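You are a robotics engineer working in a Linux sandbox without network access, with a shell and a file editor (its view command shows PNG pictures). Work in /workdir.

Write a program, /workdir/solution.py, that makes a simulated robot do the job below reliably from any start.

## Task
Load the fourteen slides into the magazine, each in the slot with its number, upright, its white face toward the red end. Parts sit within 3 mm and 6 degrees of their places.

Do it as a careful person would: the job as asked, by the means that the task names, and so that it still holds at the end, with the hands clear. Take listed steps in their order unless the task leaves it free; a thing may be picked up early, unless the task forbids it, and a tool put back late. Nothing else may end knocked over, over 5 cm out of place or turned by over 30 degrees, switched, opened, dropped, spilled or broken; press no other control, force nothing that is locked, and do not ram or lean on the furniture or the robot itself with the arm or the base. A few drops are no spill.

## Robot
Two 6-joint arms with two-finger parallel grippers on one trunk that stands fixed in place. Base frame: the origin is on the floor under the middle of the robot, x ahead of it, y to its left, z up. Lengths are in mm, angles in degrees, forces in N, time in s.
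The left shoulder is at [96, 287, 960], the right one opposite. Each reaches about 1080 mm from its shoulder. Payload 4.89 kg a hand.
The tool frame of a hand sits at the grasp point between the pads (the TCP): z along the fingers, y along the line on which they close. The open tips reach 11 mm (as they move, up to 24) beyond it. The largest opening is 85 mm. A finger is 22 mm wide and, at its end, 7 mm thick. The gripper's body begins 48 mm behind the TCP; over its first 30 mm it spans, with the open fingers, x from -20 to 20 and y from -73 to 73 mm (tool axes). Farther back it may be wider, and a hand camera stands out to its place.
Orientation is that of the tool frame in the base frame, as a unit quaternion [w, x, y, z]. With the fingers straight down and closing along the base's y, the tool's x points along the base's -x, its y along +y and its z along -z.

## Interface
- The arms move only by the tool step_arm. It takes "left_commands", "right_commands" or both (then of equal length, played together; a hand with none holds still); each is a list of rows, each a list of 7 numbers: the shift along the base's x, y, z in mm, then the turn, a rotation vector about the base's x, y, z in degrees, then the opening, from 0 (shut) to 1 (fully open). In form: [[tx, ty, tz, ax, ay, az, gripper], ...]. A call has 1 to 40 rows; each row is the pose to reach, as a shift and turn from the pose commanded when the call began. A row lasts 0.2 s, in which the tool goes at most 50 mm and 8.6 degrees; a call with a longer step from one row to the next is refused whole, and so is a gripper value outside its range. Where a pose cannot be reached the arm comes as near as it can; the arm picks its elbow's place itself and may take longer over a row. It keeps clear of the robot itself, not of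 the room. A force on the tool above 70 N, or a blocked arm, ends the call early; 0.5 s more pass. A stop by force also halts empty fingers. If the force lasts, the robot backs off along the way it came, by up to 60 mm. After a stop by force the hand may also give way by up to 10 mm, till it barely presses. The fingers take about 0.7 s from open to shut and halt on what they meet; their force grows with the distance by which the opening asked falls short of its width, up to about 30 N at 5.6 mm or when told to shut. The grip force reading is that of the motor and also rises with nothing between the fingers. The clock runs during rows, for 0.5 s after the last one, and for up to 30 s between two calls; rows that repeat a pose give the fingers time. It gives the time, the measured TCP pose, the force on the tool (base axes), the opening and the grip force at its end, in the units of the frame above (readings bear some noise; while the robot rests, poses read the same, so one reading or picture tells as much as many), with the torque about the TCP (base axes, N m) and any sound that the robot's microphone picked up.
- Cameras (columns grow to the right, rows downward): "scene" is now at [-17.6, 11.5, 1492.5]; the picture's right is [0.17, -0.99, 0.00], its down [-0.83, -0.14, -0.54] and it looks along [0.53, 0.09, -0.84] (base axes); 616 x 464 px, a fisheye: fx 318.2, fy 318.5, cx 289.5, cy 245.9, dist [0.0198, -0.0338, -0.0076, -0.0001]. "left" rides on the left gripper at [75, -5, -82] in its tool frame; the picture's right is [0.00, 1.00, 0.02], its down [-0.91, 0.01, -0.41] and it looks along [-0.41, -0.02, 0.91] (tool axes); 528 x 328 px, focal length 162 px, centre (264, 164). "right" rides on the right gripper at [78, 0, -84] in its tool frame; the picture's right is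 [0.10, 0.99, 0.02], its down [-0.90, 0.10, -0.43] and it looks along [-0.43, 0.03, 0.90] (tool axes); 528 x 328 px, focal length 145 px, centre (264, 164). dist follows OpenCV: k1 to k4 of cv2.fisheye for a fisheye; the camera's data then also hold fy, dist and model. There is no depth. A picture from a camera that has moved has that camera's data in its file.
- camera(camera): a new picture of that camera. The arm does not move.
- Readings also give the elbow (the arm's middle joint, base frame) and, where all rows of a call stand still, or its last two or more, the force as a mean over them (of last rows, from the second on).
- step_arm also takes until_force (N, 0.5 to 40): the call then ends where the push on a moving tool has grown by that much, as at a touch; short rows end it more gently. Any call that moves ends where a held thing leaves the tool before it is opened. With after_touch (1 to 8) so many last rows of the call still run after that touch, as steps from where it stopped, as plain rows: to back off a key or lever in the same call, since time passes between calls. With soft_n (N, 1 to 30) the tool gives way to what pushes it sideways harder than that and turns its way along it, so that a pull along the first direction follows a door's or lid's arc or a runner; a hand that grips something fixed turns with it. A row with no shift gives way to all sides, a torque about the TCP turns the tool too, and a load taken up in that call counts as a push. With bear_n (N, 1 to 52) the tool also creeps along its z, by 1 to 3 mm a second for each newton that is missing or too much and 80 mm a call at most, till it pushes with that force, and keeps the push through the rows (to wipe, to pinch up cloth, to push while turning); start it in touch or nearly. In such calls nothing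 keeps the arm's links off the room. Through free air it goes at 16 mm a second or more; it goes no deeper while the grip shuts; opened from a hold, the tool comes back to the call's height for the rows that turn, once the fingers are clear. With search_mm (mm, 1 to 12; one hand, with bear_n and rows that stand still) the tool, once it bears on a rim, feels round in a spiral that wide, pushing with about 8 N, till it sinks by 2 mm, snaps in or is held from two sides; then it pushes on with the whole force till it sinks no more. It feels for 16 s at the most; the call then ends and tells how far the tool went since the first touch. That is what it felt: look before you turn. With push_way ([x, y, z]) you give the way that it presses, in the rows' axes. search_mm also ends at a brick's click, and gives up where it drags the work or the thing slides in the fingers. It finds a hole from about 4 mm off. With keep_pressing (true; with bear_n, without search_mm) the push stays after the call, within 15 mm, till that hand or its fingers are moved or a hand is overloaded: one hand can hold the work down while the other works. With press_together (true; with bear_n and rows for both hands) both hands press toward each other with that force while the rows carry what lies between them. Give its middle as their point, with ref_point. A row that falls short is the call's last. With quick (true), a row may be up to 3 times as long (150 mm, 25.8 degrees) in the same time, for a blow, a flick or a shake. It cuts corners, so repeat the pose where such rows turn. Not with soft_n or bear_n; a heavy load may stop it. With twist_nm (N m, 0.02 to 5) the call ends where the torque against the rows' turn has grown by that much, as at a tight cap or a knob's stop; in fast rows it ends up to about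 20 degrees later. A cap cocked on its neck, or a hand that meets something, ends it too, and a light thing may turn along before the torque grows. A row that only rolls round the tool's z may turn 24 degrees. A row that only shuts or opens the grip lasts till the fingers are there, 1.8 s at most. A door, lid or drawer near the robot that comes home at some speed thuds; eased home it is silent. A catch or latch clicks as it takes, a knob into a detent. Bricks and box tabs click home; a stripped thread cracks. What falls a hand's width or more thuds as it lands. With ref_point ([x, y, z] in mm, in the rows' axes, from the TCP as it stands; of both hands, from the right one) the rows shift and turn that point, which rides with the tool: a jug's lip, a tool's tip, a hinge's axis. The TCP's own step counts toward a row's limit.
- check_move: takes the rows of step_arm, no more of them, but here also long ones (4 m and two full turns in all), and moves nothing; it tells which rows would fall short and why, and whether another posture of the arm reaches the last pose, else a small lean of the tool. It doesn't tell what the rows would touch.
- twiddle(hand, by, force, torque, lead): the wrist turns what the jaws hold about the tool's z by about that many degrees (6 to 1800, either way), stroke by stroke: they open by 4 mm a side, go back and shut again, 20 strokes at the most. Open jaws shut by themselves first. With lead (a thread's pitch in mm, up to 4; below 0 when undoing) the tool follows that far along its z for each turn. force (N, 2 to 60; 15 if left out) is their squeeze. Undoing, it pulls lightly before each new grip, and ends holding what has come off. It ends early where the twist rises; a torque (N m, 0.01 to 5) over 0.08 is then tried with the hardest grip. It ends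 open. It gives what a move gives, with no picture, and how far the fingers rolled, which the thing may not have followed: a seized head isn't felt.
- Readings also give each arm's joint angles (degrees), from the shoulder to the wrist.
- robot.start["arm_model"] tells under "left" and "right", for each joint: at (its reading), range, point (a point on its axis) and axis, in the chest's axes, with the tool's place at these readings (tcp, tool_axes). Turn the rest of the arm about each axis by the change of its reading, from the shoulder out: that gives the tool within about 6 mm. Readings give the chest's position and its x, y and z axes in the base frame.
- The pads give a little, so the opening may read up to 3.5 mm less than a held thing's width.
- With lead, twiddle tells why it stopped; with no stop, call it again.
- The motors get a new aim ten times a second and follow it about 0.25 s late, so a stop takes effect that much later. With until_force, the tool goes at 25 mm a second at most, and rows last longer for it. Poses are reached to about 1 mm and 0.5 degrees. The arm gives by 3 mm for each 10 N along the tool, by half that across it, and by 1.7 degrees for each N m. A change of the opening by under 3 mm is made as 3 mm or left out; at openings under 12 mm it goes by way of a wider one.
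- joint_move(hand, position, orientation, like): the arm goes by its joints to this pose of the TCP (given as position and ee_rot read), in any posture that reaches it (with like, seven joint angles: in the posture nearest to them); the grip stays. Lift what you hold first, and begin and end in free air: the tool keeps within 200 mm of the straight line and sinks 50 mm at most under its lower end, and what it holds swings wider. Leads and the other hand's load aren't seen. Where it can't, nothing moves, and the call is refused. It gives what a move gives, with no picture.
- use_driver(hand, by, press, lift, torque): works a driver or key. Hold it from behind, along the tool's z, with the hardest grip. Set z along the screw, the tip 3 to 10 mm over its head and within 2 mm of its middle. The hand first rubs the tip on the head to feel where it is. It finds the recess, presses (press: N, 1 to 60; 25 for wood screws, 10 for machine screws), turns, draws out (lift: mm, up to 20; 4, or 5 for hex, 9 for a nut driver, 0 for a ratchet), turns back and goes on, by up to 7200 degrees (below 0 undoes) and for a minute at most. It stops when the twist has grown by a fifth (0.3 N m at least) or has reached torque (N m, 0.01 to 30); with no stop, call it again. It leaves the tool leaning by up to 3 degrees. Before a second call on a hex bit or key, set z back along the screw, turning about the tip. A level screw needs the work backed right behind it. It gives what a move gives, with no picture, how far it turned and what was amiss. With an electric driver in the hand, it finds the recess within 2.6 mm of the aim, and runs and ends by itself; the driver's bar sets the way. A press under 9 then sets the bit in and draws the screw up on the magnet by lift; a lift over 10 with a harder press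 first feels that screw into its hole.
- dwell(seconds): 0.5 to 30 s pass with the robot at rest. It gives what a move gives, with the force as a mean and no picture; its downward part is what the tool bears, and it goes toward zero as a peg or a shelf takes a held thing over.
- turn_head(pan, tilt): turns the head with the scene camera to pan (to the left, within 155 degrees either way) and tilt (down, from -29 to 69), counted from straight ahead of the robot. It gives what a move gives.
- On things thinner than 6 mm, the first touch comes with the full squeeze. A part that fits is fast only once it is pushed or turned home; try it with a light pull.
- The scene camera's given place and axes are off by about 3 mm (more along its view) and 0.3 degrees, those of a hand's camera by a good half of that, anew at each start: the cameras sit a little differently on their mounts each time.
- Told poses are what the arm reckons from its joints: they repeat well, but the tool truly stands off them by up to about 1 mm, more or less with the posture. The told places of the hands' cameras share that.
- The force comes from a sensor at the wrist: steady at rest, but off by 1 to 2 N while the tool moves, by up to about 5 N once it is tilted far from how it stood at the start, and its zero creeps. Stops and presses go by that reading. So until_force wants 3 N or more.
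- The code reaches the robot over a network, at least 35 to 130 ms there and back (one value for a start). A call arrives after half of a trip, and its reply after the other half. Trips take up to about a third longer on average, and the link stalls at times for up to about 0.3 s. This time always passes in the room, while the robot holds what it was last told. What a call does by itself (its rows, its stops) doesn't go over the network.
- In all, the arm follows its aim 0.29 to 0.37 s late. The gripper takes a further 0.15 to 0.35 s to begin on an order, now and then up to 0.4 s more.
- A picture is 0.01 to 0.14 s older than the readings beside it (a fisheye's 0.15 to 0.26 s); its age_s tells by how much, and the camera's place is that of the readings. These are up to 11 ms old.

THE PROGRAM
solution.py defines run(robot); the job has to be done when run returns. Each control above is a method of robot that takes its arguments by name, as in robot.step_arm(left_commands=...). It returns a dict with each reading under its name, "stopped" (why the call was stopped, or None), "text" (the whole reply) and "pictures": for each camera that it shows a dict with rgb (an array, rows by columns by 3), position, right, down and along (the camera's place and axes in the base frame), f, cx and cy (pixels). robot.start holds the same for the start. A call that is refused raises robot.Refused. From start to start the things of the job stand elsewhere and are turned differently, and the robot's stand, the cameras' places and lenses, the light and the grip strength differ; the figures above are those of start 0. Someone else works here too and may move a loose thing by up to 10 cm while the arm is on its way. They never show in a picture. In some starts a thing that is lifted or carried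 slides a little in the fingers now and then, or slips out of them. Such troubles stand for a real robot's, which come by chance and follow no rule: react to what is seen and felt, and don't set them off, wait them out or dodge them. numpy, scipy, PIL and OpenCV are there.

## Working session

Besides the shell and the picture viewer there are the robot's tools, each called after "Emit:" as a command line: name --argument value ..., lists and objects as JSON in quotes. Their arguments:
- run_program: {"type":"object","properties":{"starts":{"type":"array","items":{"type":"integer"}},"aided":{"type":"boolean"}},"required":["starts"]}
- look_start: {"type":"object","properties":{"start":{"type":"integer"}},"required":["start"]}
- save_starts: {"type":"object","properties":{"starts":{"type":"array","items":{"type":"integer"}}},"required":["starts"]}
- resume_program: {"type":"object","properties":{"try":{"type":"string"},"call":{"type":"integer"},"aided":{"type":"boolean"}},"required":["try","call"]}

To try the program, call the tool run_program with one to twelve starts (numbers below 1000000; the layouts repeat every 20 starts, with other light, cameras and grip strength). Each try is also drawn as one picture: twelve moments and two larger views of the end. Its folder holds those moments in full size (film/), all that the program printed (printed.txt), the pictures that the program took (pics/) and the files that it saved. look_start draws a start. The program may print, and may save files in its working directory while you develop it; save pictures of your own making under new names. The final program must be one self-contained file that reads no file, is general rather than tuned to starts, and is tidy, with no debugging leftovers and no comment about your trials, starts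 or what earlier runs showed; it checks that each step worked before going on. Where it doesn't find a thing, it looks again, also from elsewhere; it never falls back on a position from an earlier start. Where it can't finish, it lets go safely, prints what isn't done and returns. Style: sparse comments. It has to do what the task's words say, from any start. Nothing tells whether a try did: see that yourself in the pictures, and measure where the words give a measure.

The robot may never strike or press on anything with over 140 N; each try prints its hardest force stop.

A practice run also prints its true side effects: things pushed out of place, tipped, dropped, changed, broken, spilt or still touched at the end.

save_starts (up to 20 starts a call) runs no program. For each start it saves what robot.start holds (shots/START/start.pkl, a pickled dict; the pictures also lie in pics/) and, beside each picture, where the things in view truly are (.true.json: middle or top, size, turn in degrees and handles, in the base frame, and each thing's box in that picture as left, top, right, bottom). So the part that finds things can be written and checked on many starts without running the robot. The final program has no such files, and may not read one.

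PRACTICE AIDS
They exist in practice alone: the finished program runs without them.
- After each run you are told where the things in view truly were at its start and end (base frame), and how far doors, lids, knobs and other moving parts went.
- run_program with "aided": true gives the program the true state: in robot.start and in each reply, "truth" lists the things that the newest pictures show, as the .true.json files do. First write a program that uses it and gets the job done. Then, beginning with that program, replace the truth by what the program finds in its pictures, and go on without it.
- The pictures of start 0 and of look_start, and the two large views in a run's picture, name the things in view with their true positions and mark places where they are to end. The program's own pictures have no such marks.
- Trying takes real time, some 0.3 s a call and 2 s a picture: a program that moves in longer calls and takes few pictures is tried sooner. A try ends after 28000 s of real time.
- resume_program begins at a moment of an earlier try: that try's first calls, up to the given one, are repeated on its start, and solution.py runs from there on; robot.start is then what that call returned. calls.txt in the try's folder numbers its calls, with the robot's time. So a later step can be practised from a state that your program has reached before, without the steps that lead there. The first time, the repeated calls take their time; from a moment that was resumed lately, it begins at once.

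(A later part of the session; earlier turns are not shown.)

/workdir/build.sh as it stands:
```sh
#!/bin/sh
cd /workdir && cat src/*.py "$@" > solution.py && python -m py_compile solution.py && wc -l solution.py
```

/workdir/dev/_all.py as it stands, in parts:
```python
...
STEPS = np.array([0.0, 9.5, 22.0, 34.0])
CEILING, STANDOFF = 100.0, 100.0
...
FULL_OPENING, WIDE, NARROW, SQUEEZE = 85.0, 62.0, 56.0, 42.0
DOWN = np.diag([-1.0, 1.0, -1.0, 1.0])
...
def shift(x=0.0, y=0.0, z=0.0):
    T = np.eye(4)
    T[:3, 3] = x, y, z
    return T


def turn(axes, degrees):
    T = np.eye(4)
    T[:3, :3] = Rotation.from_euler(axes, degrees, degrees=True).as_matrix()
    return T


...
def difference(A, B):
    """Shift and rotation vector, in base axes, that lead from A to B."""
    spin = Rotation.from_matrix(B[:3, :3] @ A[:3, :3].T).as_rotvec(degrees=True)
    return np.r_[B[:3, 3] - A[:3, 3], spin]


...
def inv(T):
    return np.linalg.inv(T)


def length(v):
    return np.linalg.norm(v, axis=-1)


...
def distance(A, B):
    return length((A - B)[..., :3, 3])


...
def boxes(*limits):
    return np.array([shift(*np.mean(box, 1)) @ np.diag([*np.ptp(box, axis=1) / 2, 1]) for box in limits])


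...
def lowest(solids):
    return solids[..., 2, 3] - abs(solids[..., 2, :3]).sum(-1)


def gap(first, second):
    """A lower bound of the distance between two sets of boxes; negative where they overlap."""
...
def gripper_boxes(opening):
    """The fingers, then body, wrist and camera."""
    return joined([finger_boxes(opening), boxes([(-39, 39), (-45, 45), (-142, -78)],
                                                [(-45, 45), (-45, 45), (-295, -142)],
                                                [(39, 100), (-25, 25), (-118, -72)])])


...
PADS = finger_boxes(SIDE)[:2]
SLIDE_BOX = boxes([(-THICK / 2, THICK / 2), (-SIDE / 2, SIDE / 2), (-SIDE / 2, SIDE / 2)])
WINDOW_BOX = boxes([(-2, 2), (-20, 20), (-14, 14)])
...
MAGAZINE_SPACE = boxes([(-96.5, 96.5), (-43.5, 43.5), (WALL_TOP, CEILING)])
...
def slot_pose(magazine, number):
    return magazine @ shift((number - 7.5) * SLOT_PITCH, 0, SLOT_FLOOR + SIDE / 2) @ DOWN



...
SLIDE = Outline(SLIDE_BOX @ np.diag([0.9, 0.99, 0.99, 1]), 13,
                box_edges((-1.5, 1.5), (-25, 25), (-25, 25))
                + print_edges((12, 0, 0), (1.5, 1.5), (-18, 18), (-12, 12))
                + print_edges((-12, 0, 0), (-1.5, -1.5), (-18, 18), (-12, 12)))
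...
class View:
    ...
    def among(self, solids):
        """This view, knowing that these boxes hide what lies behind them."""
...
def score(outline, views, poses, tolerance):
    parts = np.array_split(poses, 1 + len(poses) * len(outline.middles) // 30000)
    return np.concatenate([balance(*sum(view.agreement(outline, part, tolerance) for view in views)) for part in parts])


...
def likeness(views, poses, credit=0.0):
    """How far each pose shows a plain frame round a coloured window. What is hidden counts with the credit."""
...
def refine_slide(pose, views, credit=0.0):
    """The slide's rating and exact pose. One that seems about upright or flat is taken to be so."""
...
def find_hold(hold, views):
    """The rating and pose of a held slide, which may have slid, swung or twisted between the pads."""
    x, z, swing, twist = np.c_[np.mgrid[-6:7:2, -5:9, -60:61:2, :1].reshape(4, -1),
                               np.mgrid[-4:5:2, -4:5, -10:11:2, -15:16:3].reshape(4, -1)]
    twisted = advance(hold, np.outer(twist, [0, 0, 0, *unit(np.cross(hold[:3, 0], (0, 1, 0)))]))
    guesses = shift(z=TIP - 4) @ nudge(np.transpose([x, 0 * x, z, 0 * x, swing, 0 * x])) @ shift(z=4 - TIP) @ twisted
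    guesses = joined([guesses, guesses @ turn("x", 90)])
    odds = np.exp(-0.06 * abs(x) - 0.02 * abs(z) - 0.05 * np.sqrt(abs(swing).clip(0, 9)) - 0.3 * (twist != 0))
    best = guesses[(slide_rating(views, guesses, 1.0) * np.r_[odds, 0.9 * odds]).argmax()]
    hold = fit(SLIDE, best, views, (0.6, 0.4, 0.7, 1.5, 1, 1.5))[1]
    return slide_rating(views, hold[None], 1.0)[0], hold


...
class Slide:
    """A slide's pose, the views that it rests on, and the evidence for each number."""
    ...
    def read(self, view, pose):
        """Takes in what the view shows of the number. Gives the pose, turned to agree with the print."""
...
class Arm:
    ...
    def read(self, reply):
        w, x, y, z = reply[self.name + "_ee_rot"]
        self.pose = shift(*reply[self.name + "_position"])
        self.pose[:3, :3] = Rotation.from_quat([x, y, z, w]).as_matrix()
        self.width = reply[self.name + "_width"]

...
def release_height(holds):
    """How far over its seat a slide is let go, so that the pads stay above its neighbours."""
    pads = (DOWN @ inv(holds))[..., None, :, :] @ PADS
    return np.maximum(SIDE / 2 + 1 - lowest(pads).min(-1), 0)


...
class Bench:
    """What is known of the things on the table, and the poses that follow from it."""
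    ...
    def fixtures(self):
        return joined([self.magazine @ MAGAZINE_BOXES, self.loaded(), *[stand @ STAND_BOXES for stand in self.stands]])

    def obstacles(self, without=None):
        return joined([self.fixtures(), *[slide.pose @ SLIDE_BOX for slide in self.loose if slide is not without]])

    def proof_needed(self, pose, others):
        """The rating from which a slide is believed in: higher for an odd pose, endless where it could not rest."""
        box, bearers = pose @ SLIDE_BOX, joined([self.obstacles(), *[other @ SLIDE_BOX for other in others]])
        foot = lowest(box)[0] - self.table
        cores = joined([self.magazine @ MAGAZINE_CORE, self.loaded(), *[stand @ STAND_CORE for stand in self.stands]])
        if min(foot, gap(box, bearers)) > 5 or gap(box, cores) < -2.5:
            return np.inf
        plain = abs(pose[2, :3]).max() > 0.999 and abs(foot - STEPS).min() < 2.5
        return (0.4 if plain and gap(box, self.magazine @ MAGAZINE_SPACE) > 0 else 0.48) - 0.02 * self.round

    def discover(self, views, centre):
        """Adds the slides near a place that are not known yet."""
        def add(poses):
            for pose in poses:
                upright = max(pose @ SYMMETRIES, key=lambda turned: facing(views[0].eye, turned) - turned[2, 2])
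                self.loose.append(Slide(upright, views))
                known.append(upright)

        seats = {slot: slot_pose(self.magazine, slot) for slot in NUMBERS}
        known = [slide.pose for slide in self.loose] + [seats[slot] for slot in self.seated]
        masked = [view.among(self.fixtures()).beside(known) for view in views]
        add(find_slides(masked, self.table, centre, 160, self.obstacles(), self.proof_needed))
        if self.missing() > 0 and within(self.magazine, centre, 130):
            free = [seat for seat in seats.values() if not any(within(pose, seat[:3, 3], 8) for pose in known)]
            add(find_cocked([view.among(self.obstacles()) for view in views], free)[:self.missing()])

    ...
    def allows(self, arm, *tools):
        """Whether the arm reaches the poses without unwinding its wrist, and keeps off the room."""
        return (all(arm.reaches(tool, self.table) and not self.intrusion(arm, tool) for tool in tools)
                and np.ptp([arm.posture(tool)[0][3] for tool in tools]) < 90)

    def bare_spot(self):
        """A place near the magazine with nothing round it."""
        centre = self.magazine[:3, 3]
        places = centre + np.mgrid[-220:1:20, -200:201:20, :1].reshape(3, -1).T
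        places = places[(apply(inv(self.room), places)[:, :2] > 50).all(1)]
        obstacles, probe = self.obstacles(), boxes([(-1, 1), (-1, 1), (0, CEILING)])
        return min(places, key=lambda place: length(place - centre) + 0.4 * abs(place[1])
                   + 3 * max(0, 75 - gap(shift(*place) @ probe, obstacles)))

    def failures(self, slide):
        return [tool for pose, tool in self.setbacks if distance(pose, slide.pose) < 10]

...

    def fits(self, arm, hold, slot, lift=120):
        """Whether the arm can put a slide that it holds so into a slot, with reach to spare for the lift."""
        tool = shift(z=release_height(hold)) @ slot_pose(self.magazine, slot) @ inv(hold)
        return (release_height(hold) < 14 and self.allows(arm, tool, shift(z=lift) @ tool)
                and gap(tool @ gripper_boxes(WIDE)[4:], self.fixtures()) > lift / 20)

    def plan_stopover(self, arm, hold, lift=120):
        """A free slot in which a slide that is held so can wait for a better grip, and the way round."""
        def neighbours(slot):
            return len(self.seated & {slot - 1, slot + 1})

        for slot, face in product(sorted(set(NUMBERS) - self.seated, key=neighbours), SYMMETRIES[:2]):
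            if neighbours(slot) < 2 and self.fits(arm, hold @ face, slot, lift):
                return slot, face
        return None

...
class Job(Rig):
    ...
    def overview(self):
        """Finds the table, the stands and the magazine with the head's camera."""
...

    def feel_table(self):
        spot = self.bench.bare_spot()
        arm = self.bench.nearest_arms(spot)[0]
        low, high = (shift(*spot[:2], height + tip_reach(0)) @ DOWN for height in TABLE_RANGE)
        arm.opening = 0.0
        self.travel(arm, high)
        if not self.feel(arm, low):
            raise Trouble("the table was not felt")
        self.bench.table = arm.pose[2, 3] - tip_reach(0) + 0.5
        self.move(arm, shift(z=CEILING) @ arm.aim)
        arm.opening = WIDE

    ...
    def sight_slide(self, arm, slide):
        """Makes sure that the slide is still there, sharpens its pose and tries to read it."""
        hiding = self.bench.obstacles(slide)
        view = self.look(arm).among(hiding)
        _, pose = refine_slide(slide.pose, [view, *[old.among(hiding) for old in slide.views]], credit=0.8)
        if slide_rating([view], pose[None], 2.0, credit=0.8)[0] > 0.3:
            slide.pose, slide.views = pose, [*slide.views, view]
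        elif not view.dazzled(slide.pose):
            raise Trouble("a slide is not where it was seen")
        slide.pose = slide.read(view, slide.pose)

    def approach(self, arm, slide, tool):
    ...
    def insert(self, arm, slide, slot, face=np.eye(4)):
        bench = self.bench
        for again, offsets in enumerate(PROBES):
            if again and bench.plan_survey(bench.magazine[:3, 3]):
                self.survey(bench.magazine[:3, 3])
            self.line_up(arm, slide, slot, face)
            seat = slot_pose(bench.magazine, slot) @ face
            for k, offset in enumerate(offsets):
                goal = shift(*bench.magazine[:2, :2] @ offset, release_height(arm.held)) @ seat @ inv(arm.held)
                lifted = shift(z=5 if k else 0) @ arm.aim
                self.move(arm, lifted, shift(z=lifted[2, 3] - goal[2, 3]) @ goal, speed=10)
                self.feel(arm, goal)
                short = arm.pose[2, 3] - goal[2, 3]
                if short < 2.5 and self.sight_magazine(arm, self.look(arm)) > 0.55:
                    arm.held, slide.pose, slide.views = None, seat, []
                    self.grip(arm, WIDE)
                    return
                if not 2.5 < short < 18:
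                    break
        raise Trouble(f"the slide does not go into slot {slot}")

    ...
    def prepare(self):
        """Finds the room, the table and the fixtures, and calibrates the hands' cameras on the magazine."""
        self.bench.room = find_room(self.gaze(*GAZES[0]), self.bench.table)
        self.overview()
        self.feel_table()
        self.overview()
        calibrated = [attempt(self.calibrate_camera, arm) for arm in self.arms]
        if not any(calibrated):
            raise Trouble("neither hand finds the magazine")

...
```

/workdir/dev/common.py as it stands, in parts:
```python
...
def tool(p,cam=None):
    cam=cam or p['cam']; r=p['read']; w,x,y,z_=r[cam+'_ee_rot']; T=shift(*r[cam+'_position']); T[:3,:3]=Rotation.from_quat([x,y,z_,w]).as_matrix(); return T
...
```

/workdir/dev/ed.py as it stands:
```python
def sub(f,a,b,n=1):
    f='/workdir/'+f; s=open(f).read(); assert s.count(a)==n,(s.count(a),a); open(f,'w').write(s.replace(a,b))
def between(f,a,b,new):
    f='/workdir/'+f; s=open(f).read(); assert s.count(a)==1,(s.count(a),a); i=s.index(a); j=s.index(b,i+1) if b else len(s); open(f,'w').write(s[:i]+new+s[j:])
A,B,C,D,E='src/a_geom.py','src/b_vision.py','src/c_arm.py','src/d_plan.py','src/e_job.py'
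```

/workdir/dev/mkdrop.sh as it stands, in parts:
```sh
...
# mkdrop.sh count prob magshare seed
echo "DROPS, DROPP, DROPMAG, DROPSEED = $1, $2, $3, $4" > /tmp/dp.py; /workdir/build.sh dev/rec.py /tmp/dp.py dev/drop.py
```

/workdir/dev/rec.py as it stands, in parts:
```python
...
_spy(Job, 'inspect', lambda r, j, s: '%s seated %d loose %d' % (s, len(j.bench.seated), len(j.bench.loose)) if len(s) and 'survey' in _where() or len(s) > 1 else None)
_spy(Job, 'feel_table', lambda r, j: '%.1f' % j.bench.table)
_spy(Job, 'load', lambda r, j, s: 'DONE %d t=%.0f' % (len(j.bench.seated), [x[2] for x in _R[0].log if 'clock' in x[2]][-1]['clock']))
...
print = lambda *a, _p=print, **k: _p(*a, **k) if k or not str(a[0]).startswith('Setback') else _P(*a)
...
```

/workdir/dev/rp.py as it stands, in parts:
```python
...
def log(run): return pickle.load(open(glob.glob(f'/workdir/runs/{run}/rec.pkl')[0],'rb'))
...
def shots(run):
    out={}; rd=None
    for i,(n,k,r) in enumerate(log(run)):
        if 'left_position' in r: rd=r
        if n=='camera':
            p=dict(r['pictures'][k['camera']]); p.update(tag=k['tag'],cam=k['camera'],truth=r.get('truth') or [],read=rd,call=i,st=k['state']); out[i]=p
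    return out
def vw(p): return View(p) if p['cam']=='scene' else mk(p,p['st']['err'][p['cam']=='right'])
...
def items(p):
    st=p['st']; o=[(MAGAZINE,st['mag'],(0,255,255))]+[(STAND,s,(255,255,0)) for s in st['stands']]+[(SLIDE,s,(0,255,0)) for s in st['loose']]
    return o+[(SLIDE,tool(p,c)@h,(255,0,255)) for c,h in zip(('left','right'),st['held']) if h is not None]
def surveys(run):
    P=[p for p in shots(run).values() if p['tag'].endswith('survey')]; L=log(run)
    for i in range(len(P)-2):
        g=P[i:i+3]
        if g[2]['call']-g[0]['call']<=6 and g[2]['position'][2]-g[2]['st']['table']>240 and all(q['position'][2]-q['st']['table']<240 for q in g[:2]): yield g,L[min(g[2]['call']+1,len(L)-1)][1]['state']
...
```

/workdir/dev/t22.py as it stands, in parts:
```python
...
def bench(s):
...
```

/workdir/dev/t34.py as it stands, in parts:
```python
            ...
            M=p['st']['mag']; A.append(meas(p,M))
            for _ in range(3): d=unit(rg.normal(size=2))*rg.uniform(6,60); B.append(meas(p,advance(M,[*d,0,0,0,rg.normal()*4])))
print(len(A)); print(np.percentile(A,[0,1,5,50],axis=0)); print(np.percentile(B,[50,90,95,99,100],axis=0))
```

View /workdir/m1.png

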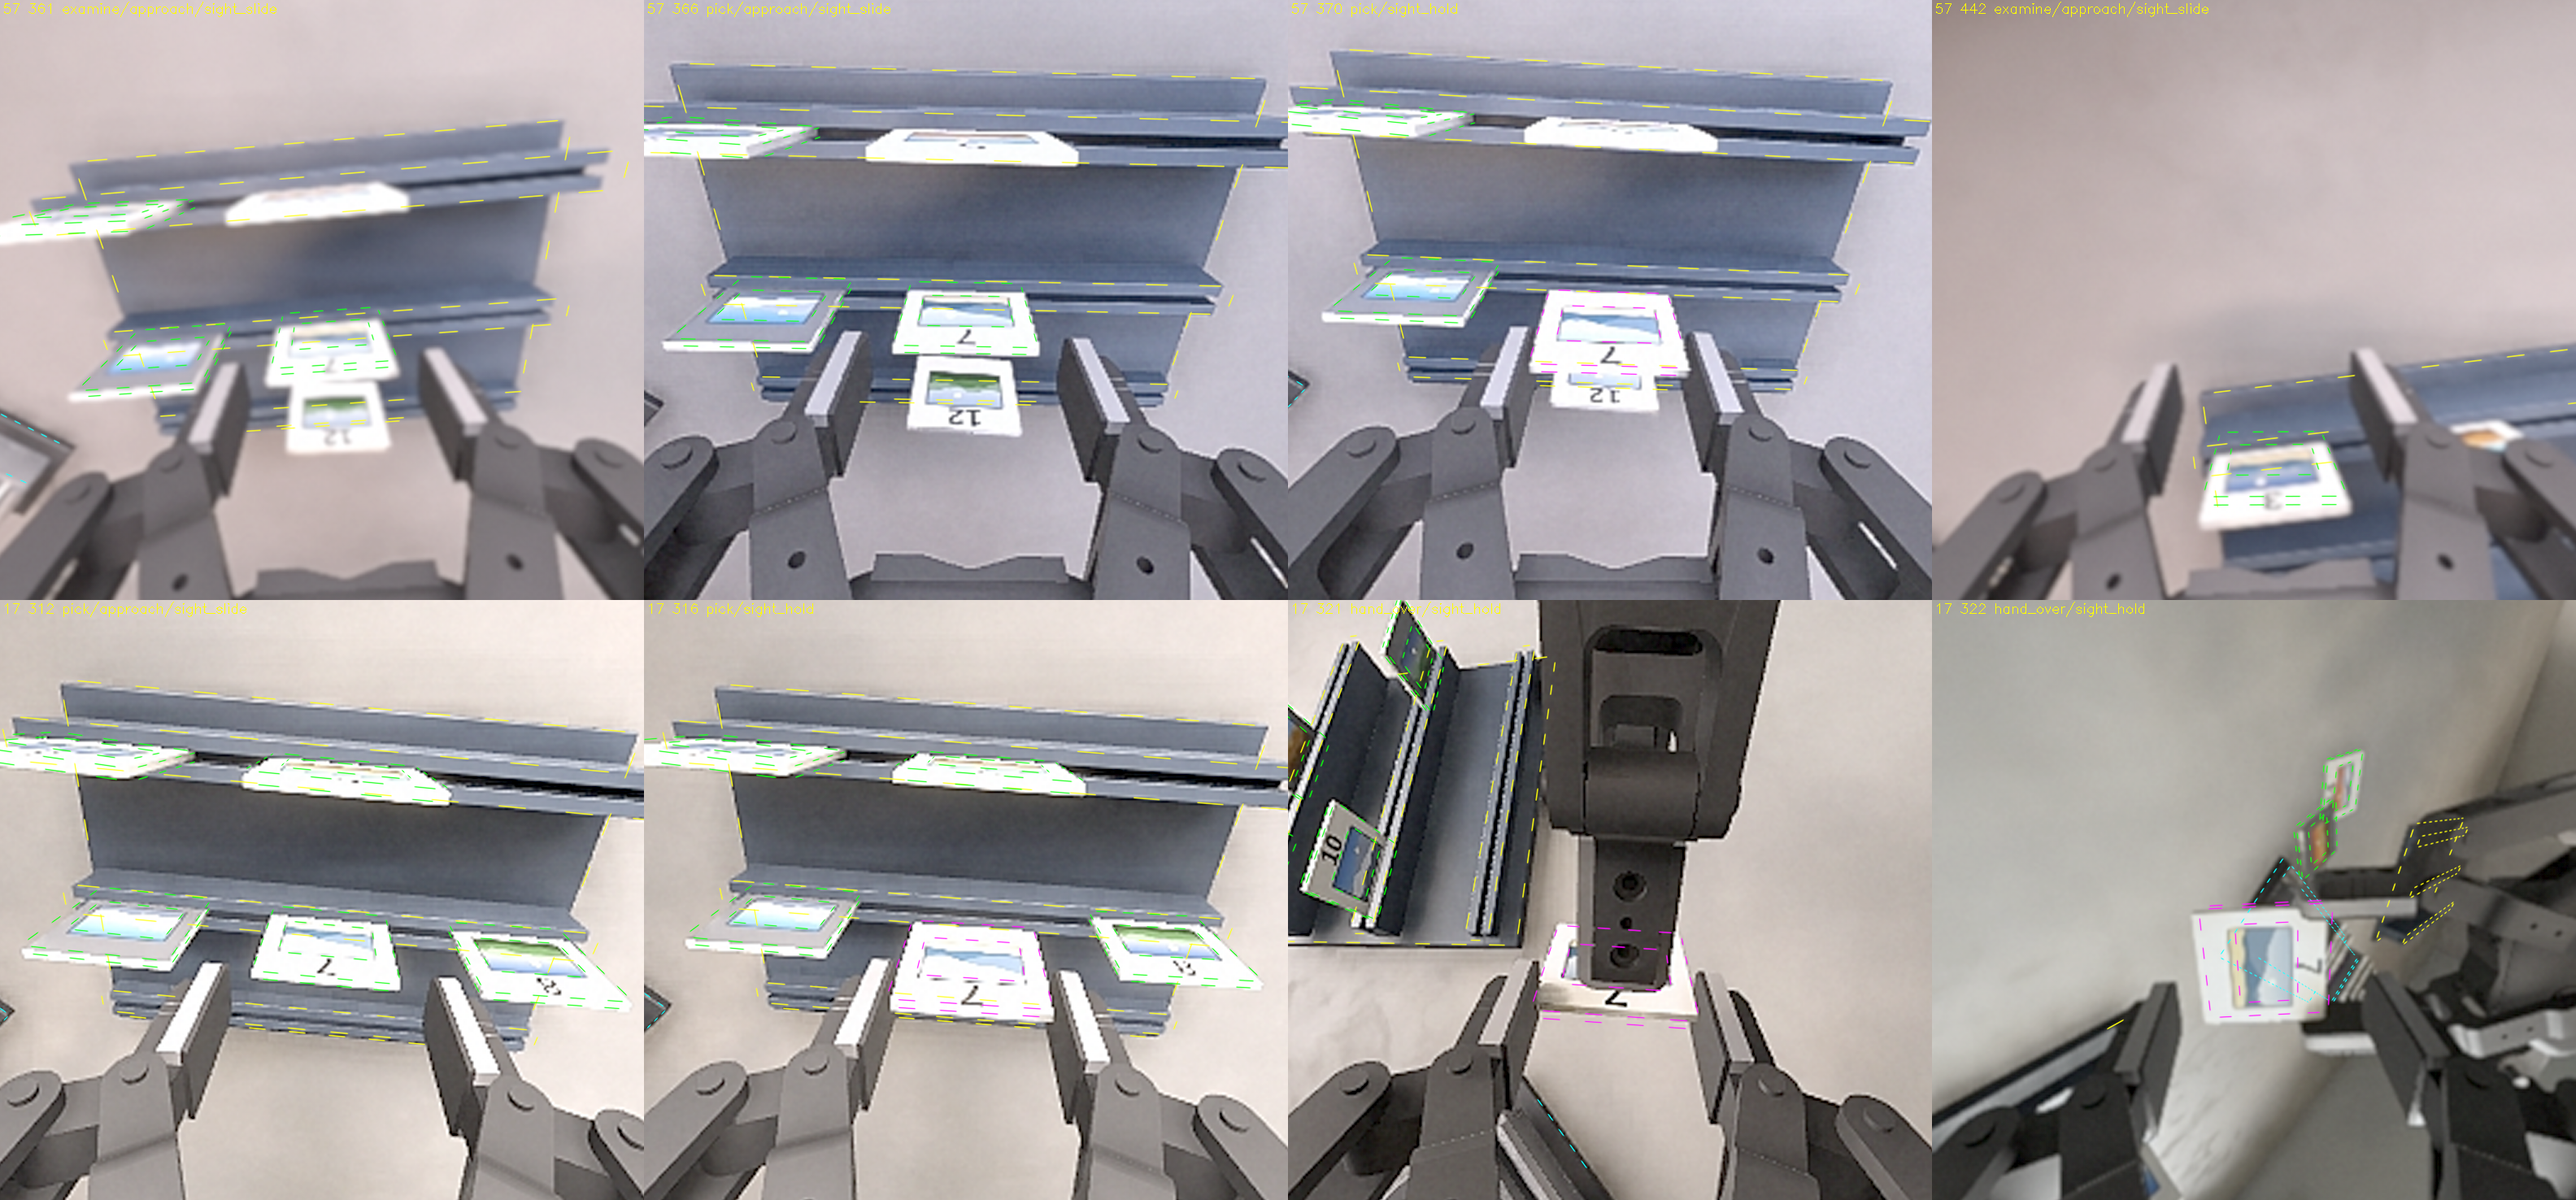

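```bash
cd /workdir/dev; cat > t66.py <<'E'
from rp import *
np.set_printoptions(precision=1)
for r in sorted(glob.glob('/workdir/runs/02[34]*/rec.pkl')+glob.glob('/workdir/runs/03*/rec.pkl')):
    run=r.split('/')[-2]; L=log(run); S=shots(run); A,B,F,H=[],[],[],[]
    if len(sys.argv)>1 and not run.startswith(sys.argv[1]): continue
    for i,p in S.items():
        if i+1>=len(L): continue
        st=L[i+1][1]['state']; T=[np.array(t['centre']) for t in p['truth'] if t['name']=='mounted slide']
        if not T: continue
        if p['tag'].endswith('sight_slide') and L[i+1][1]['tag'].endswith('pick/feel'):
            e=min(st['loose'],key=lambda s:distance(s,tool(p)@shift(z=53))); t=min(T,key=lambda t:length(t-e[:3,3]))
            if abs(e[2,2])<.9999: F.append(99); continue
            foot=e[2,3]-25-st['table']; d=min(STEPS[1:]-foot,key=abs); ray=vw(p).eye-e[:3,3]; A.append(e[:3,3]-t); B.append(e[:3,3]+ray*d/ray[2]-t)
        if p['tag'].endswith('pick/sight_hold') and st['held'][p['cam']=='right'] is not None:
            e=tool(p)@st['held'][p['cam']=='right']; t=min(T,key=lambda t:length(t-e[:3,3])); H.append(e[2,3]-t[2])
    A,B=np.array(A),np.array(B); print(run,len(A),len(F),'xy %.1f>%.1f'%(length(A[:,:2]).max(),length(B[:,:2]).max()),'z',np.r_[A[:,2].min(),A[:,2].max()],'>',np.r_[B[:,2].min(),B[:,2].max()],'hold',np.r_[min(H),max(H)])
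E
python3 t66.py
```

```text
023_start100 14 1 xy 1.0>1.1 z [-0.5  0.7] > [-0.7  0.3] hold [-1.4  0.3]
023_start101 14 0 xy 1.1>1.3 z [0.5 1.8] > [-0.3  0.7] hold [-0.4  2.5]
023_start102 14 0 xy 0.9>1.0 z [-0.7  1.2] > [-0.6 -0.1] hold [-1.4  1.2]
023_start103 14 0 xy 1.2>1.6 z [-0.4  1.8] > [-1. -0.] hold [-0.6  1.3]
023_start104 14 0 xy 1.4>1.5 z [-1.   0.7] > [-0.7  0.3] hold [-0.8  2.4]
023_start106 14 0 xy 1.5>1.4 z [-0.1  1.5] > [-0.7  0.3] hold [-0.7  0.7]
023_start107 13 1 xy 1.7>1.9 z [-1.9  1.1] > [-1.  -0.5] hold [-0.9  4. ]
023_start109 14 0 xy 0.7>1.0 z [-0.9  0.4] > [-0.8 -0.3] hold [-0.7  1.2]
024_start105 14 0 xy 1.8>1.8 z [0.2 1.4] > [-0.   0.5] hold [-0.3  2. ]
024_start108 14 0 xy 1.6>1.7 z [-0.9  0. ] > [-1.8 -0.8] hold [-1.   0.4]
030_start17 14 6 xy 1.4>2.2 z [0.1 3.1] > [-0.4  0.6] hold [-1.1  3.5]
030_start37 14 0 xy 0.8>1.0 z [0.2 0.9] > [-0.8  0.2] hold [-0.7  0.7]
030_start57 14 3 xy 1.5>2.7 z [-3.5  0.9] > [-0.6  0.4] hold [-1.6  3.5]
```

```bash
cd /workdir/dev; python3 - <<'E'
from ed import *
sub(D,'''    def discover(self, views, centre):''','''    def settled(self, pose):
        """A slide that stands upright on a stand is put at the exact height of its step."""
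        box = pose @ SLIDE_BOX
        rise = min(self.table + STEPS - lowest(box), key=abs)
        on_step = abs(pose[2, 2]) > 0.999 and abs(rise) < 5 and gap(box, self.magazine @ MAGAZINE_SPACE) > 0
        return shift(z=rise) @ pose if on_step else pose

    def discover(self, views, centre):''')
sub(E,'''        slide.pose = slide.read(view, slide.pose)
''','''        slide.pose = self.bench.settled(slide.read(view, slide.pose))
''')
sub(D,'''    def bare_spot(self):''','''    def clearance(self, place):
        return gap(shift(*place) @ POST, self.obstacles())

    def bare_spot(self):''')
between(D,'''        obstacles, probe = self.obstacles(), boxes''','''    def failures''','''        return min(places, key=lambda place: length(place - centre) + 0.4 * abs(place[1])
                   + 3 * max(0, 75 - self.clearance(place)))

''')
sub(A,'''SLIDE_BOX = boxes(''','''POST = boxes([(-1, 1), (-1, 1), (-CEILING, CEILING)])
SLIDE_BOX = boxes(''')
sub(E,'''    def feel_table(self):
        spot = self.bench.bare_spot()
''','''    def feel_table(self, spot):
''')
sub(E,'''        self.feel_table()
        self.overview()
''','''        for _ in range(3):
            spot = self.bench.bare_spot()
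            self.feel_table(spot)
            self.overview()
            if self.bench.clearance(spot) > 40:
                break
''')
between(D,'''    def fits(self''','''        def neighbours''','''    def fits(self, arm, hold, slot, margin=True):
        """Whether the arm can put a slide that it holds so into a slot; a hold not yet taken needs a margin."""
        highest, lift, room = (14, 120, 6) if margin else (16.5, 55, 2.75)
        tool = shift(z=release_height(hold)) @ slot_pose(self.magazine, slot) @ inv(hold)
        return (release_height(hold) < highest and self.allows(arm, tool, shift(z=lift) @ tool)
                and gap(tool @ gripper_boxes(WIDE)[4:], self.fixtures()) > room)

    def plan_stopover(self, arm, hold, margin=True):
        """A free slot in which a slide that is held so can wait for a better grip, and the way round."""
''')
sub(D,'self.fits(arm, hold @ face, slot, lift)','self.fits(arm, hold @ face, slot, margin)')
sub(E,'lift=55','margin=False',2)
sub(E,'''            seat = slot_pose(bench.magazine, slot) @ face
''','''            seat, height = slot_pose(bench.magazine, slot) @ face, min(release_height(arm.held), 12.5)
''')
sub(E,'offset, release_height(arm.held)) @ seat','offset, height) @ seat')
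sub(B,'''    odds = np.exp(-0.06 * abs(x) - 0.02 * abs(z) - 0.05 * np.sqrt(abs(swing).clip(0, 9)) - 0.3 * (twist != 0))
''','''    odds = np.exp(np.minimum(0.06 * z, -0.02 * z) - 0.06 * abs(x) - 0.05 * np.sqrt(abs(swing).clip(0, 9))
                  - 0.3 * (twist != 0))
''')
sub('dev/rec.py',"lambda r, j: '%.1f' % j.bench.table","lambda r, j, *a: '%.1f' % j.bench.table")
E
cat > t67.py <<'E'
from rp import *
run=sys.argv[1]
for g,st in list(surveys(run))[:int(sys.argv[2])]:
    s0=g[2]['st']; b=Bench([]); b.magazine,b.stands,b.table,b.seated=st['mag'],st['stands'],st['table'],st['seated']
    V=[vw(p).among(b.fixtures()) for p in g]; c=g[2]['position']
    for t in g[2]['truth']:
        if t['name']=='mounted slide' and length(np.subtract(t['centre'],c)[:2])<150 and all(length(s[:3,3]-t['centre'])>8 for s in st['loose']+[slot_pose(b.magazine,n) for n in b.seated]):
            P=shift(*t['centre'])@turn('z',t['yaw']+90)@DOWN; r,Q=refine_slide(P,V)
            print(g[2]['call'],'missed',t['centre'],'rating %.2f score %.2f like %.2f'%(r,score(SLIDE,V,Q[None],1.)[0],likeness(V,Q[None])[0]),difference(P,Q),b.proof_needed(Q,[]))
E
python3 t67.py 030_start57 5; python3 - <<'E'
from rp import *
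st=log('030_start57')[300][1]['state']; b=Bench([]); b.magazine,b.stands,b.table,b.seated,b.room=st['mag'],st['stands'],st['table'],st['seated'],st['room']; b.loose=[Slide(p,[]) for p in st['loose']]
t=time.time(); s=b.bare_spot(); print(s,b.clearance(s),time.time()-t,[round(b.settled(p)[2,3]-p[2,3],1) for p in st['loose']])
E
```

```text
55 missed [686.0, 65.0, 778.0] rating 0.47 score 0.61 like 0.59 [ 0.83 -1.35 -1.27 -1.33 -2.46  0.2 ] 0.48
55 missed [803.0, 67.0, 803.0] rating 0.55 score 0.71 like 0.47 [ 1.89 -0.54 -3.1   0.    0.   -1.19] 0.48
241 missed [686.0, 65.0, 778.0] rating 0.48 score 0.57 like 0.57 [ 0.46 -1.35 -2.47  0.    0.   -0.55] 0.48
241 missed [803.0, 67.0, 803.0] rating 0.45 score 0.67 like 0.46 [ 1.14 -0.72 -2.19 -0.62 -0.72 -1.35] 0.4
[579.38 204.9  743.86] 71.70989811244645 0.03120255470275879 [np.float64(1.3), np.float64(3.2), np.float64(2.9), np.float64(3.1), np.float64(3.3), np.float64(0.0)]
```

```bash
cd /workdir/dev; python3 - <<'E'
from ed import *
sub(D,'abs(foot - STEPS).min() < 2.5','abs(foot - STEPS).min() < 4')
E
cd ..; ./build.sh dev/rec.py
```

```text
1687 solution.py
```

Emit:
run_program --starts '[37,57,77,18,36,30]' --aided true

```text
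start 37: the program ran to its end; ended at 1080 s after 581 calls; force stops 0; side effects: none; picture: runs/031_start37/film.png
truly, at the start (base frame, mm): slide magazine middle [680.0, 346.0, 761.0], turned -134.0 degrees; mounted slide middle [682.0, 585.0, 791.0], turned 84.0 degrees; mounted slide middle [617.0, 591.0, 779.0], turned 84.0 degrees; mounted slide middle [698.0, 740.0, 791.0], turned 84.0 degrees; mounted slide middle [690.0, 662.0, 791.0], turned 84.0 degrees; mounted slide middle [636.0, 667.0, 778.0], turned 86.0 degrees; mounted slide middle [763.0, 733.0, 803.0], turned 84.0 degrees; mounted slide middle [747.0, 578.0, 803.0], turned 84.0 degrees; mounted slide middle [738.0, 66.0, 791.0], turned 91.0 degrees; mounted slide middle [686.0, 65.0, 778.0], turned 87.0 degrees; mounted slide middle [689.0, 155.0, 778.0], turned -101.0 degrees; mounted slide middle [803.0, 67.0, 803.0], turned 91.0 degrees; mounted slide middle [802.0, 145.0, 803.0], turned 91.0 degrees; mounted slide middle [737.0, 144.0, 791.0], turned -89.0 degrees; mounted slide middle [739.0, -12.0, 791.0], turned 91.0 degrees; sorting stand middle [738.0, 66.0, 766.0], turned -89.0 degrees
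truly, at the end (base frame, mm): slide magazine middle [680.0, 346.0, 761.0], turned -134.0 degrees; mounted slide middle [667.0, 333.0, 780.0], turned 136.0 degrees; mounted slide middle [726.0, 393.0, 780.0], turned 136.0 degrees; mounted slide middle [625.0, 290.0, 780.0], turned 136.0 degrees; mounted slide middle [692.0, 359.0, 780.0], turned 136.0 degrees; mounted slide middle [651.0, 315.0, 780.0], turned 136.0 degrees; mounted slide middle [709.0, 376.0, 780.0], turned 136.0 degrees; mounted slide middle [633.0, 299.0, 780.0], turned 136.0 degrees; mounted slide middle [684.0, 351.0, 780.0], turned 136.0 degrees; mounted slide middle [642.0, 307.0, 780.0], turned 136.0 degrees; mounted slide middle [734.0, 402.0, 780.0], turned 136.0 degrees; mounted slide middle [701.0, 367.0, 780.0], turned 136.0 degrees; mounted slide middle [717.0, 385.0, 780.0], turned 136.0 degrees; mounted slide middle [658.0, 325.0, 780.0], turned 136.0 degrees; mounted slide middle [675.0, 341.0, 780.0], turned 136.0 degrees
All slides are in their slots.
setbacks 1 round 0 MB 468

start 57: the program ran to its end; ended at 1615 s after 822 calls; force stops 0; side effects: none; picture: runs/031_start57/film.png
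truly, at the start (base frame, mm): slide magazine middle [680.0, 346.0, 761.0], turned -134.0 degrees; mounted slide middle [682.0, 585.0, 791.0], turned 84.0 degrees; mounted slide middle [617.0, 591.0, 779.0], turned 84.0 degrees; mounted slide middle [698.0, 740.0, 791.0], turned 84.0 degrees; mounted slide middle [690.0, 662.0, 791.0], turned 84.0 degrees; mounted slide middle [636.0, 667.0, 778.0], turned 86.0 degrees; mounted slide middle [763.0, 733.0, 803.0], turned 84.0 degrees; mounted slide middle [747.0, 578.0, 803.0], turned 84.0 degrees; mounted slide middle [738.0, 66.0, 791.0], turned 91.0 degrees; mounted slide middle [686.0, 65.0, 778.0], turned 87.0 degrees; mounted slide middle [689.0, 155.0, 778.0], turned -101.0 degrees; mounted slide middle [803.0, 67.0, 803.0], turned 91.0 degrees; mounted slide middle [802.0, 145.0, 803.0], turned 91.0 degrees; mounted slide middle [737.0, 144.0, 791.0], turned -89.0 degrees; mounted slide middle [739.0, -12.0, 791.0], turned 91.0 degrees; sorting stand middle [738.0, 66.0, 766.0], turned -89.0 degrees
truly, at the end (base frame, mm): slide magazine middle [680.0, 346.0, 761.0], turned -134.0 degrees; mounted slide middle [668.0, 333.0, 780.0], turned 136.0 degrees; mounted slide middle [625.0, 290.0, 780.0], turned 136.0 degrees; mounted slide middle [693.0, 358.0, 780.0], turned 136.0 degrees; mounted slide middle [651.0, 315.0, 780.0], turned 136.0 degrees; mounted slide middle [709.0, 375.0, 780.0], turned 136.0 degrees; mounted slide middle [634.0, 298.0, 780.0], turned 136.0 degrees; mounted slide middle [684.0, 350.0, 780.0], turned 136.0 degrees; mounted slide middle [642.0, 307.0, 780.0], turned 136.0 degrees; mounted slide middle [734.0, 402.0, 780.0], turned 136.0 degrees; mounted slide middle [701.0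, 367.0, 780.0], turned 136.0 degrees; mounted slide middle [717.0, 384.0, 780.0], turned 136.0 degrees; mounted slide middle [659.0, 324.0, 780.0], turned 136.0 degrees; mounted slide middle [675.0, 342.0, 780.0], turned 136.0 degrees
All slides are in their slots.
setbacks 4 round 0 MB 546

start 77: the program ran to its end; ended at 1076 s after 547 calls; force stops 0; side effects: none; picture: runs/031_start77/film.png
truly, at the start (base frame, mm): slide magazine middle [680.0, 346.0, 761.0], turned -134.0 degrees; mounted slide middle [682.0, 585.0, 791.0], turned 84.0 degrees; mounted slide middle [617.0, 591.0, 779.0], turned 84.0 degrees; mounted slide middle [698.0, 740.0, 791.0], turned 84.0 degrees; mounted slide middle [690.0, 662.0, 791.0], turned 84.0 degrees; mounted slide middle [636.0, 667.0, 778.0], turned 86.0 degrees; mounted slide middle [763.0, 733.0, 803.0], turned 84.0 degrees; mounted slide middle [747.0, 578.0, 803.0], turned 84.0 degrees; mounted slide middle [738.0, 66.0, 791.0], turned 91.0 degrees; mounted slide middle [686.0, 65.0, 778.0], turned 87.0 degrees; mounted slide middle [689.0, 155.0, 778.0], turned -101.0 degrees; mounted slide middle [803.0, 67.0, 803.0], turned 91.0 degrees; mounted slide middle [802.0, 145.0, 803.0], turned 91.0 degrees; mounted slide middle [737.0, 144.0, 791.0], turned -89.0 degrees; mounted slide middle [739.0, -12.0, 791.0], turned 91.0 degrees; sorting stand middle [738.0, 66.0, 766.0], turned -89.0 degrees
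truly, at the end (base frame, mm): slide magazine middle [680.0, 346.0, 761.0], turned -134.0 degrees; mounted slide middle [667.0, 332.0, 780.0], turned 136.0 degrees; mounted slide middle [625.0, 290.0, 780.0], turned 136.0 degrees; mounted slide middle [692.0, 359.0, 780.0], turned 135.0 degrees; mounted slide middle [651.0, 315.0, 780.0], turned 136.0 degrees; mounted slide middle [708.0, 375.0, 780.0], turned 136.0 degrees; mounted slide middle [634.0, 298.0, 780.0], turned 136.0 degrees; mounted slide middle [684.0, 350.0, 780.0], turned 136.0 degrees; mounted slide middle [642.0, 307.0, 780.0], turned 136.0 degrees; mounted slide middle [701.0, 367.0, 780.0], turned 135.0 degrees; mounted slide middle [717.0, 384.0, 780.0], turned 135.0 degrees; mounted slide middle [659.0, 324.0, 780.0], turned 136.0 degrees; mounted slide middle [676.0, 341.0, 780.0], turned 136.0 degrees
All slides are in their slots.
setbacks 0 round 1 MB 459

start 18: the program ran to its end; ended at 857 s after 483 calls; force stops 0; side effects: none; picture: runs/031_start18/film.png
truly, at the start (base frame, mm): slide magazine middle [651.0, -7.0, 764.0], turned 152.0 degrees; mounted slide middle [802.0, 205.0, 807.0], turned -88.0 degrees; mounted slide middle [649.0, -223.0, 782.0], turned -126.0 degrees; mounted slide middle [737.0, 204.0, 795.0], turned 92.0 degrees; mounted slide middle [689.0, -319.0, 795.0], turned -118.0 degrees; mounted slide middle [703.0, -150.0, 783.0], turned -118.0 degrees; mounted slide middle [782.0, -279.0, 807.0], turned 62.0 degrees; mounted slide middle [684.0, 196.0, 782.0], turned 88.0 degrees; mounted slide middle [682.0, 269.0, 782.0], turned 87.0 degrees; mounted slide middle [732.0, 359.0, 795.0], turned -88.0 degrees; mounted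 slide middle [760.0, -180.0, 795.0], turned 63.0 degrees; mounted slide middle [818.0, -210.0, 807.0], turned -117.0 degrees; mounted slide middle [797.0, 361.0, 807.0], turned 92.0 degrees; mounted slide middle [724.0, -249.0, 795.0], turned -118.0 degrees; mounted slide middle [735.0, 282.0, 795.0], turned -88.0 degrees; sorting stand middle [724.0, -249.0, 770.0], turned -117.0 degrees
truly, at the end (base frame, mm): slide magazine middle [651.0, -7.0, 764.0], turned 152.0 degrees; mounted slide middle [635.0, 1.0, 784.0], turned 62.0 degrees; mounted slide middle [582.0, 29.0, 784.0], turned 62.0 degrees; mounted slide middle [614.0, 12.0, 784.0], turned 62.0 degrees; mounted slide middle [592.0, 23.0, 784.0], turned 62.0 degrees; mounted slide middle [656.0, -10.0, 784.0], turned 62.0 degrees; mounted slide middle [603.0, 18.0, 784.0], turned 62.0 degrees; mounted slide middle [698.0, -33.0, 784.0], turned 62.0 degrees; mounted slide middle [646.0, -4.0, 784.0], turned 62.0 degrees
All slides are in their slots.
setbacks 0 round 0 MB 458

start 36: the program ran to its end; ended at 928 s after 506 calls; force stops 0; side effects: none; picture: runs/031_start36/film.png
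truly, at the start (base frame, mm): slide magazine middle [718.0, 81.0, 752.0], turned -171.0 degrees; mounted slide middle [746.0, -322.0, 783.0], turned -80.0 degrees; mounted slide middle [900.0, 352.0, 795.0], turned 87.0 degrees; mounted slide middle [891.0, 196.0, 795.0], turned 87.0 degrees; mounted slide middle [749.0, 283.0, 770.0], turned 88.0 degrees; mounted slide middle [835.0, 356.0, 783.0], turned 87.0 degrees; mounted slide middle [831.0, 278.0, 783.0], turned 87.0 degrees; mounted slide middle [826.0, 200.0, 783.0], turned 87.0 degrees; mounted slide middle [797.0, -234.0, 795.0], turned 100.0 degrees; mounted slide middle [745.0, 199.0, 770.0], turned 80.0 degrees; mounted slide middle [784.0, -157.0, 795.0], turned 100.0 degrees; mounted slide middle [720.0, -168.0, 783.0], turned -80.0 degrees; mounted slide middle [686.0, -257.0, 770.0], turned 93.0 degrees; mounted slide middle [642.0, -194.0, 770.0], turned 100.0 degrees; mounted slide middle [733.0, -245.0, 783.0], turned -80.0 degrees; sorting stand middle [733.0, -245.0, 758.0], turned -80.0 degrees
truly, at the end (base frame, mm): slide magazine middle [718.0, 81.0, 752.0], turned -171.0 degrees; mounted slide middle [700.0, 78.0, 772.0], turned 99.0 degrees; mounted slide middle [783.0, 90.0, 772.0], turned 99.0 degrees; mounted slide middle [641.0, 69.0, 772.0], turned 99.0 degrees; mounted slide middle [736.0, 83.0, 772.0], turned 98.0 degrees; mounted slide middle [676.0, 74.0, 772.0], turned 99.0 degrees; mounted slide middle [760.0, 87.0, 772.0], turned 99.0 degrees; mounted slide middle [652.0, 71.0, 772.0], turned 98.0 degrees; mounted slide middle [724.0, 81.0, 772.0], turned 99.0 degrees; mounted slide middle [664.0, 73.0, 772.0], turned 99.0 degrees; mounted slide middle [747.0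, 85.0, 772.0], turned 99.0 degrees; mounted slide middle [771.0, 88.0, 772.0], turned 98.0 degrees; mounted slide middle [688.0, 76.0, 772.0], turned 99.0 degrees; mounted slide middle [712.0, 81.0, 772.0], turned 99.0 degrees
All slides are in their slots.
setbacks 0 round 0 MB 455

start 30: the program ran to its end; ended at 806 s after 489 calls; force stops 0; side effects: none; picture: runs/031_start30/film.png
truly, at the start (base frame, mm): slide magazine middle [656.0, 16.0, 753.0], turned 33.0 degrees; mounted slide middle [767.0, 368.0, 784.0], turned -131.0 degrees; mounted slide middle [716.0, 309.0, 784.0], turned 49.0 degrees; mounted slide middle [664.0, 250.0, 784.0], turned 49.0 degrees; mounted slide middle [713.0, 208.0, 796.0], turned 48.0 degrees; mounted slide middle [565.0, -148.0, 772.0], turned 90.0 degrees; mounted slide middle [816.0, 325.0, 796.0], turned 49.0 degrees; mounted slide middle [686.0, 335.0, 771.0], turned 57.0 degrees; mounted slide middle [631.0, -226.0, 784.0], turned 90.0 degrees; mounted slide middle [551.0, -222.0, 771.0], turned 95.0 degrees; mounted slide middle [696.0, -225.0, 796.0], turned -90.0 degrees; mounted slide middle [630.0, -148.0, 784.0], turned 90.0 degrees; mounted slide middle [631.0, -304.0, 784.0], turned 90.0 degrees; mounted slide middle [695.0, -147.0, 796.0], turned 90.0 degrees; mounted slide middle [616.0, 293.0, 772.0], turned 49.0 degrees; sorting stand middle [631.0, -226.0, 759.0], turned -90.0 degrees
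truly, at the end (base frame, mm): slide magazine middle [656.0, 16.0, 753.0], turned 33.0 degrees; mounted slide middle [672.0, 26.0, 773.0], turned -57.0 degrees; mounted slide middle [602.0, -20.0, 773.0], turned -57.0 degrees; mounted slide middle [722.0, 58.0, 773.0], turned -57.0 degrees; mounted slide middle [641.0, 6.0, 773.0], turned -57.0 degrees; mounted slide middle [692.0, 38.0, 773.0], turned -57.0 degrees; mounted slide middle [622.0, -8.0, 773.0], turned -57.0 degrees; mounted slide middle [712.0, 52.0, 773.0], turned -57.0 degrees; mounted slide middle [652.0, 12.0, 773.0], turned -57.0 degrees; mounted slide middle [701.0, 45.0, 773.0], turned -57.0 degrees; mounted slide middle [591.0, -27.0, 773.0], turned -57.0 degrees; mounted slide middle [632.0, -1.0, 773.0], turned -57.0 degrees; mounted slide middle [611.0, -14.0, 773.0], turned -57.0 degrees; mounted slide middle [681.0, 33.0, 773.0], turned -57.0 degrees; mounted slide middle [661.0, 19.0, 773.0], turned -57.0 degrees
All slides are in their slots.
setbacks 0 round 0 MB 432
```

```bash
cd /workdir; for s in 37 57 77 18 36 30; do echo == $s; grep -E 'Setback|calibrate|handover|stopover|plan_show|STOP' runs/031_start$s/notes.txt | grep -v 'feel_table\|TROUBLE' | sed 's/stopped in row.*(//; s/ n\[.*//' | cut -c1-80 | head -24; done; cd dev; python3 t66.py 031; python3 t67.py 031_start77 3
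```

```text
== 37
25 calibrate 0.97 [4.4 4.9 0.5 0.  0.  0.6] [ 1.1 -4.   1.7 -0.1  0.   0.1] n=5 
36 calibrate 0.94 [-1.6 -1.   0.2  0.   0.  -0.4] [ 0.2 -1.2 -1.   0.  -0.1 -0.2
65 plan_show [559. 206.  86.]
74 plan_handover [559. 206.  86.]
87 plan_handover [559. 206.  86.]
292 STOP insert/feel right hand): the force on the tool changed by as mu
294 STOP insert/feel right hand): the force on the tool changed by as muc
304 Setback: slide 12 is not seen in its slot
== 57
27 calibrate 0.98 [-0.8 -0.9  0.1  0.   0.  -0. ] [ 0.7 -2.1 -1.2  0.1 -0.1 -0. 
38 calibrate 0.83 [-0.5 -0.5 -0.   0.   0.   0.3] [-0.3  0.5 -2.2 -0.3  0.2 -0.1
49 calibrate 0.84 [-1.4 -0.1  0.   0.   0.   0. ] [ 1.   0.1 -2.2 -0.1 -0.  -0.1
62 calibrate 0.84 [-0.4 -0.4 -0.   0.   0.  -0.1] [ 1.   0.  -0.5  0.  -0.2 -0.2
65 Setback: the right camera does not show the magazine
99 STOP insert/feel left hand): the force on the tool changed by as muc
101 STOP insert/feel left hand): the force on the tool changed by as much
103 STOP insert/feel left hand): the force on the tool changed by as much
105 STOP insert/feel left hand): the force on the tool changed by as much
257 STOP insert/line_up/travel/cross/move left hand): the held thing left the to
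257 Setback: the slide slipped out of the left hand
502 STOP pick/feel left hand): the force on the tool changed by as much
506 plan_show [580. 205.  85.]
507 STOP identify/show/meeting/travel/cross/move left hand): the held thing left
507 Setback: the slide slipped out of the left hand
588 plan_show [580. 205. 135.]
596 plan_handover [580. 205.  85.]
609 plan_handover [580. 205.  85.]
640 STOP pick/feel left hand): the force on the tool changed by as much
644 plan_show [580. 205. 135.]
651 Setback: no handover brings the slide upright
653 STOP let_go/travel/cross/move left hand): the held thing left the tool; the 
666 STOP pick/feel right hand): the force on the tool changed by as muc
670 plan_show [580. 205. 135.]
== 77
27 calibrate 0.94 [ 0.1 -1.7 -0.3  0.   0.  -0. ] [-1.3 -0.9  3.5 -0.  -0.  -0.1
38 calibrate 0.95 [-0.1 -0.9  0.1  0.   0.  -0. ] [-0.8 -0.1 -0.2  0.1 -0.  -0. 
== 18
27 calibrate 0.97 [-1.   0.6  0.4  0.   0.  -0.1] [-1.2 -0.2 -0.6  0.1 -0.1 -0. 
39 calibrate 0.96 [ 0.1 -0.1  0.1  0.   0.  -0.1] [-0.2  0.9 -0.5  0.  -0.   0.1
116 plan_stopover 1 -1 
238 plan_handover [ 592. -107.   85.]
250 plan_handover [ 592. -107.   85.]
== 36
27 calibrate 0.94 [-1.1  0.7  0.5  0.   0.   0.2] [-0.4 -2.5  0.2 -0.1  0.  -0.1
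42 calibrate 0.98 [ 1.  -0.  -0.3  0.   0.  -0.6] [-1.1  0.4  1.   0.4 -0.  -0.2
79 STOP insert/feel left hand): the force on the tool changed by as muc
81 STOP insert/feel left hand): the force on the tool changed by as much
137 STOP insert/feel left hand): the force on the tool changed by as muc
139 STOP insert/feel left hand): the force on the tool changed by as much
248 STOP insert/feel left hand): the force on the tool changed by as muc
250 STOP insert/feel left hand): the force on the tool changed by as much
== 30
26 calibrate 0.98 [-0.2  0.6  0.3  0.   0.   0.2] [ 0.5 -3.8  0.2 -0.1  0.1 -0.1
41 calibrate 0.95 [-3.4 -2.3 -0.5  0.   0.   0. ] [-1.8  0.2 -2.   0.1 -0.4 -0.1
296 plan_stopover 1 1 
341 plan_stopover 1 1 
031_start18 15 0 xy 1.4>1.8 z [-1.3  0.1] > [-2.3 -0.3] hold [-1.5  0.8]
031_start30 16 0 xy 1.4>2.2 z [-0.3  1.2] > [-1.3  0.7] hold [-0.3  0.9]
031_start36 14 0 xy 1.5>1.5 z [-0.5 -0. ] > [-0.5 -0. ] hold [-1.3  0.7]
031_start37 14 0 xy 3.7>2.0 z [-9.5 -0. ] > [-1. -0.] hold [-7.3  0.9]
031_start57 14 4 xy 3.6>2.4 z [-9.2  0.3] > [-0.7  0.3] hold [-6.   0.9]
031_start77 14 0 xy 1.2>1.2 z [-0.2  0.8] > [-0.2  0.8] hold [-0.4  1.1]
52 missed [686.0, 65.0, 778.0] rating 0.63 score 0.86 like 0.44 [-0.03  0.72  0.28  0.    0.    0.08] 0.4
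```

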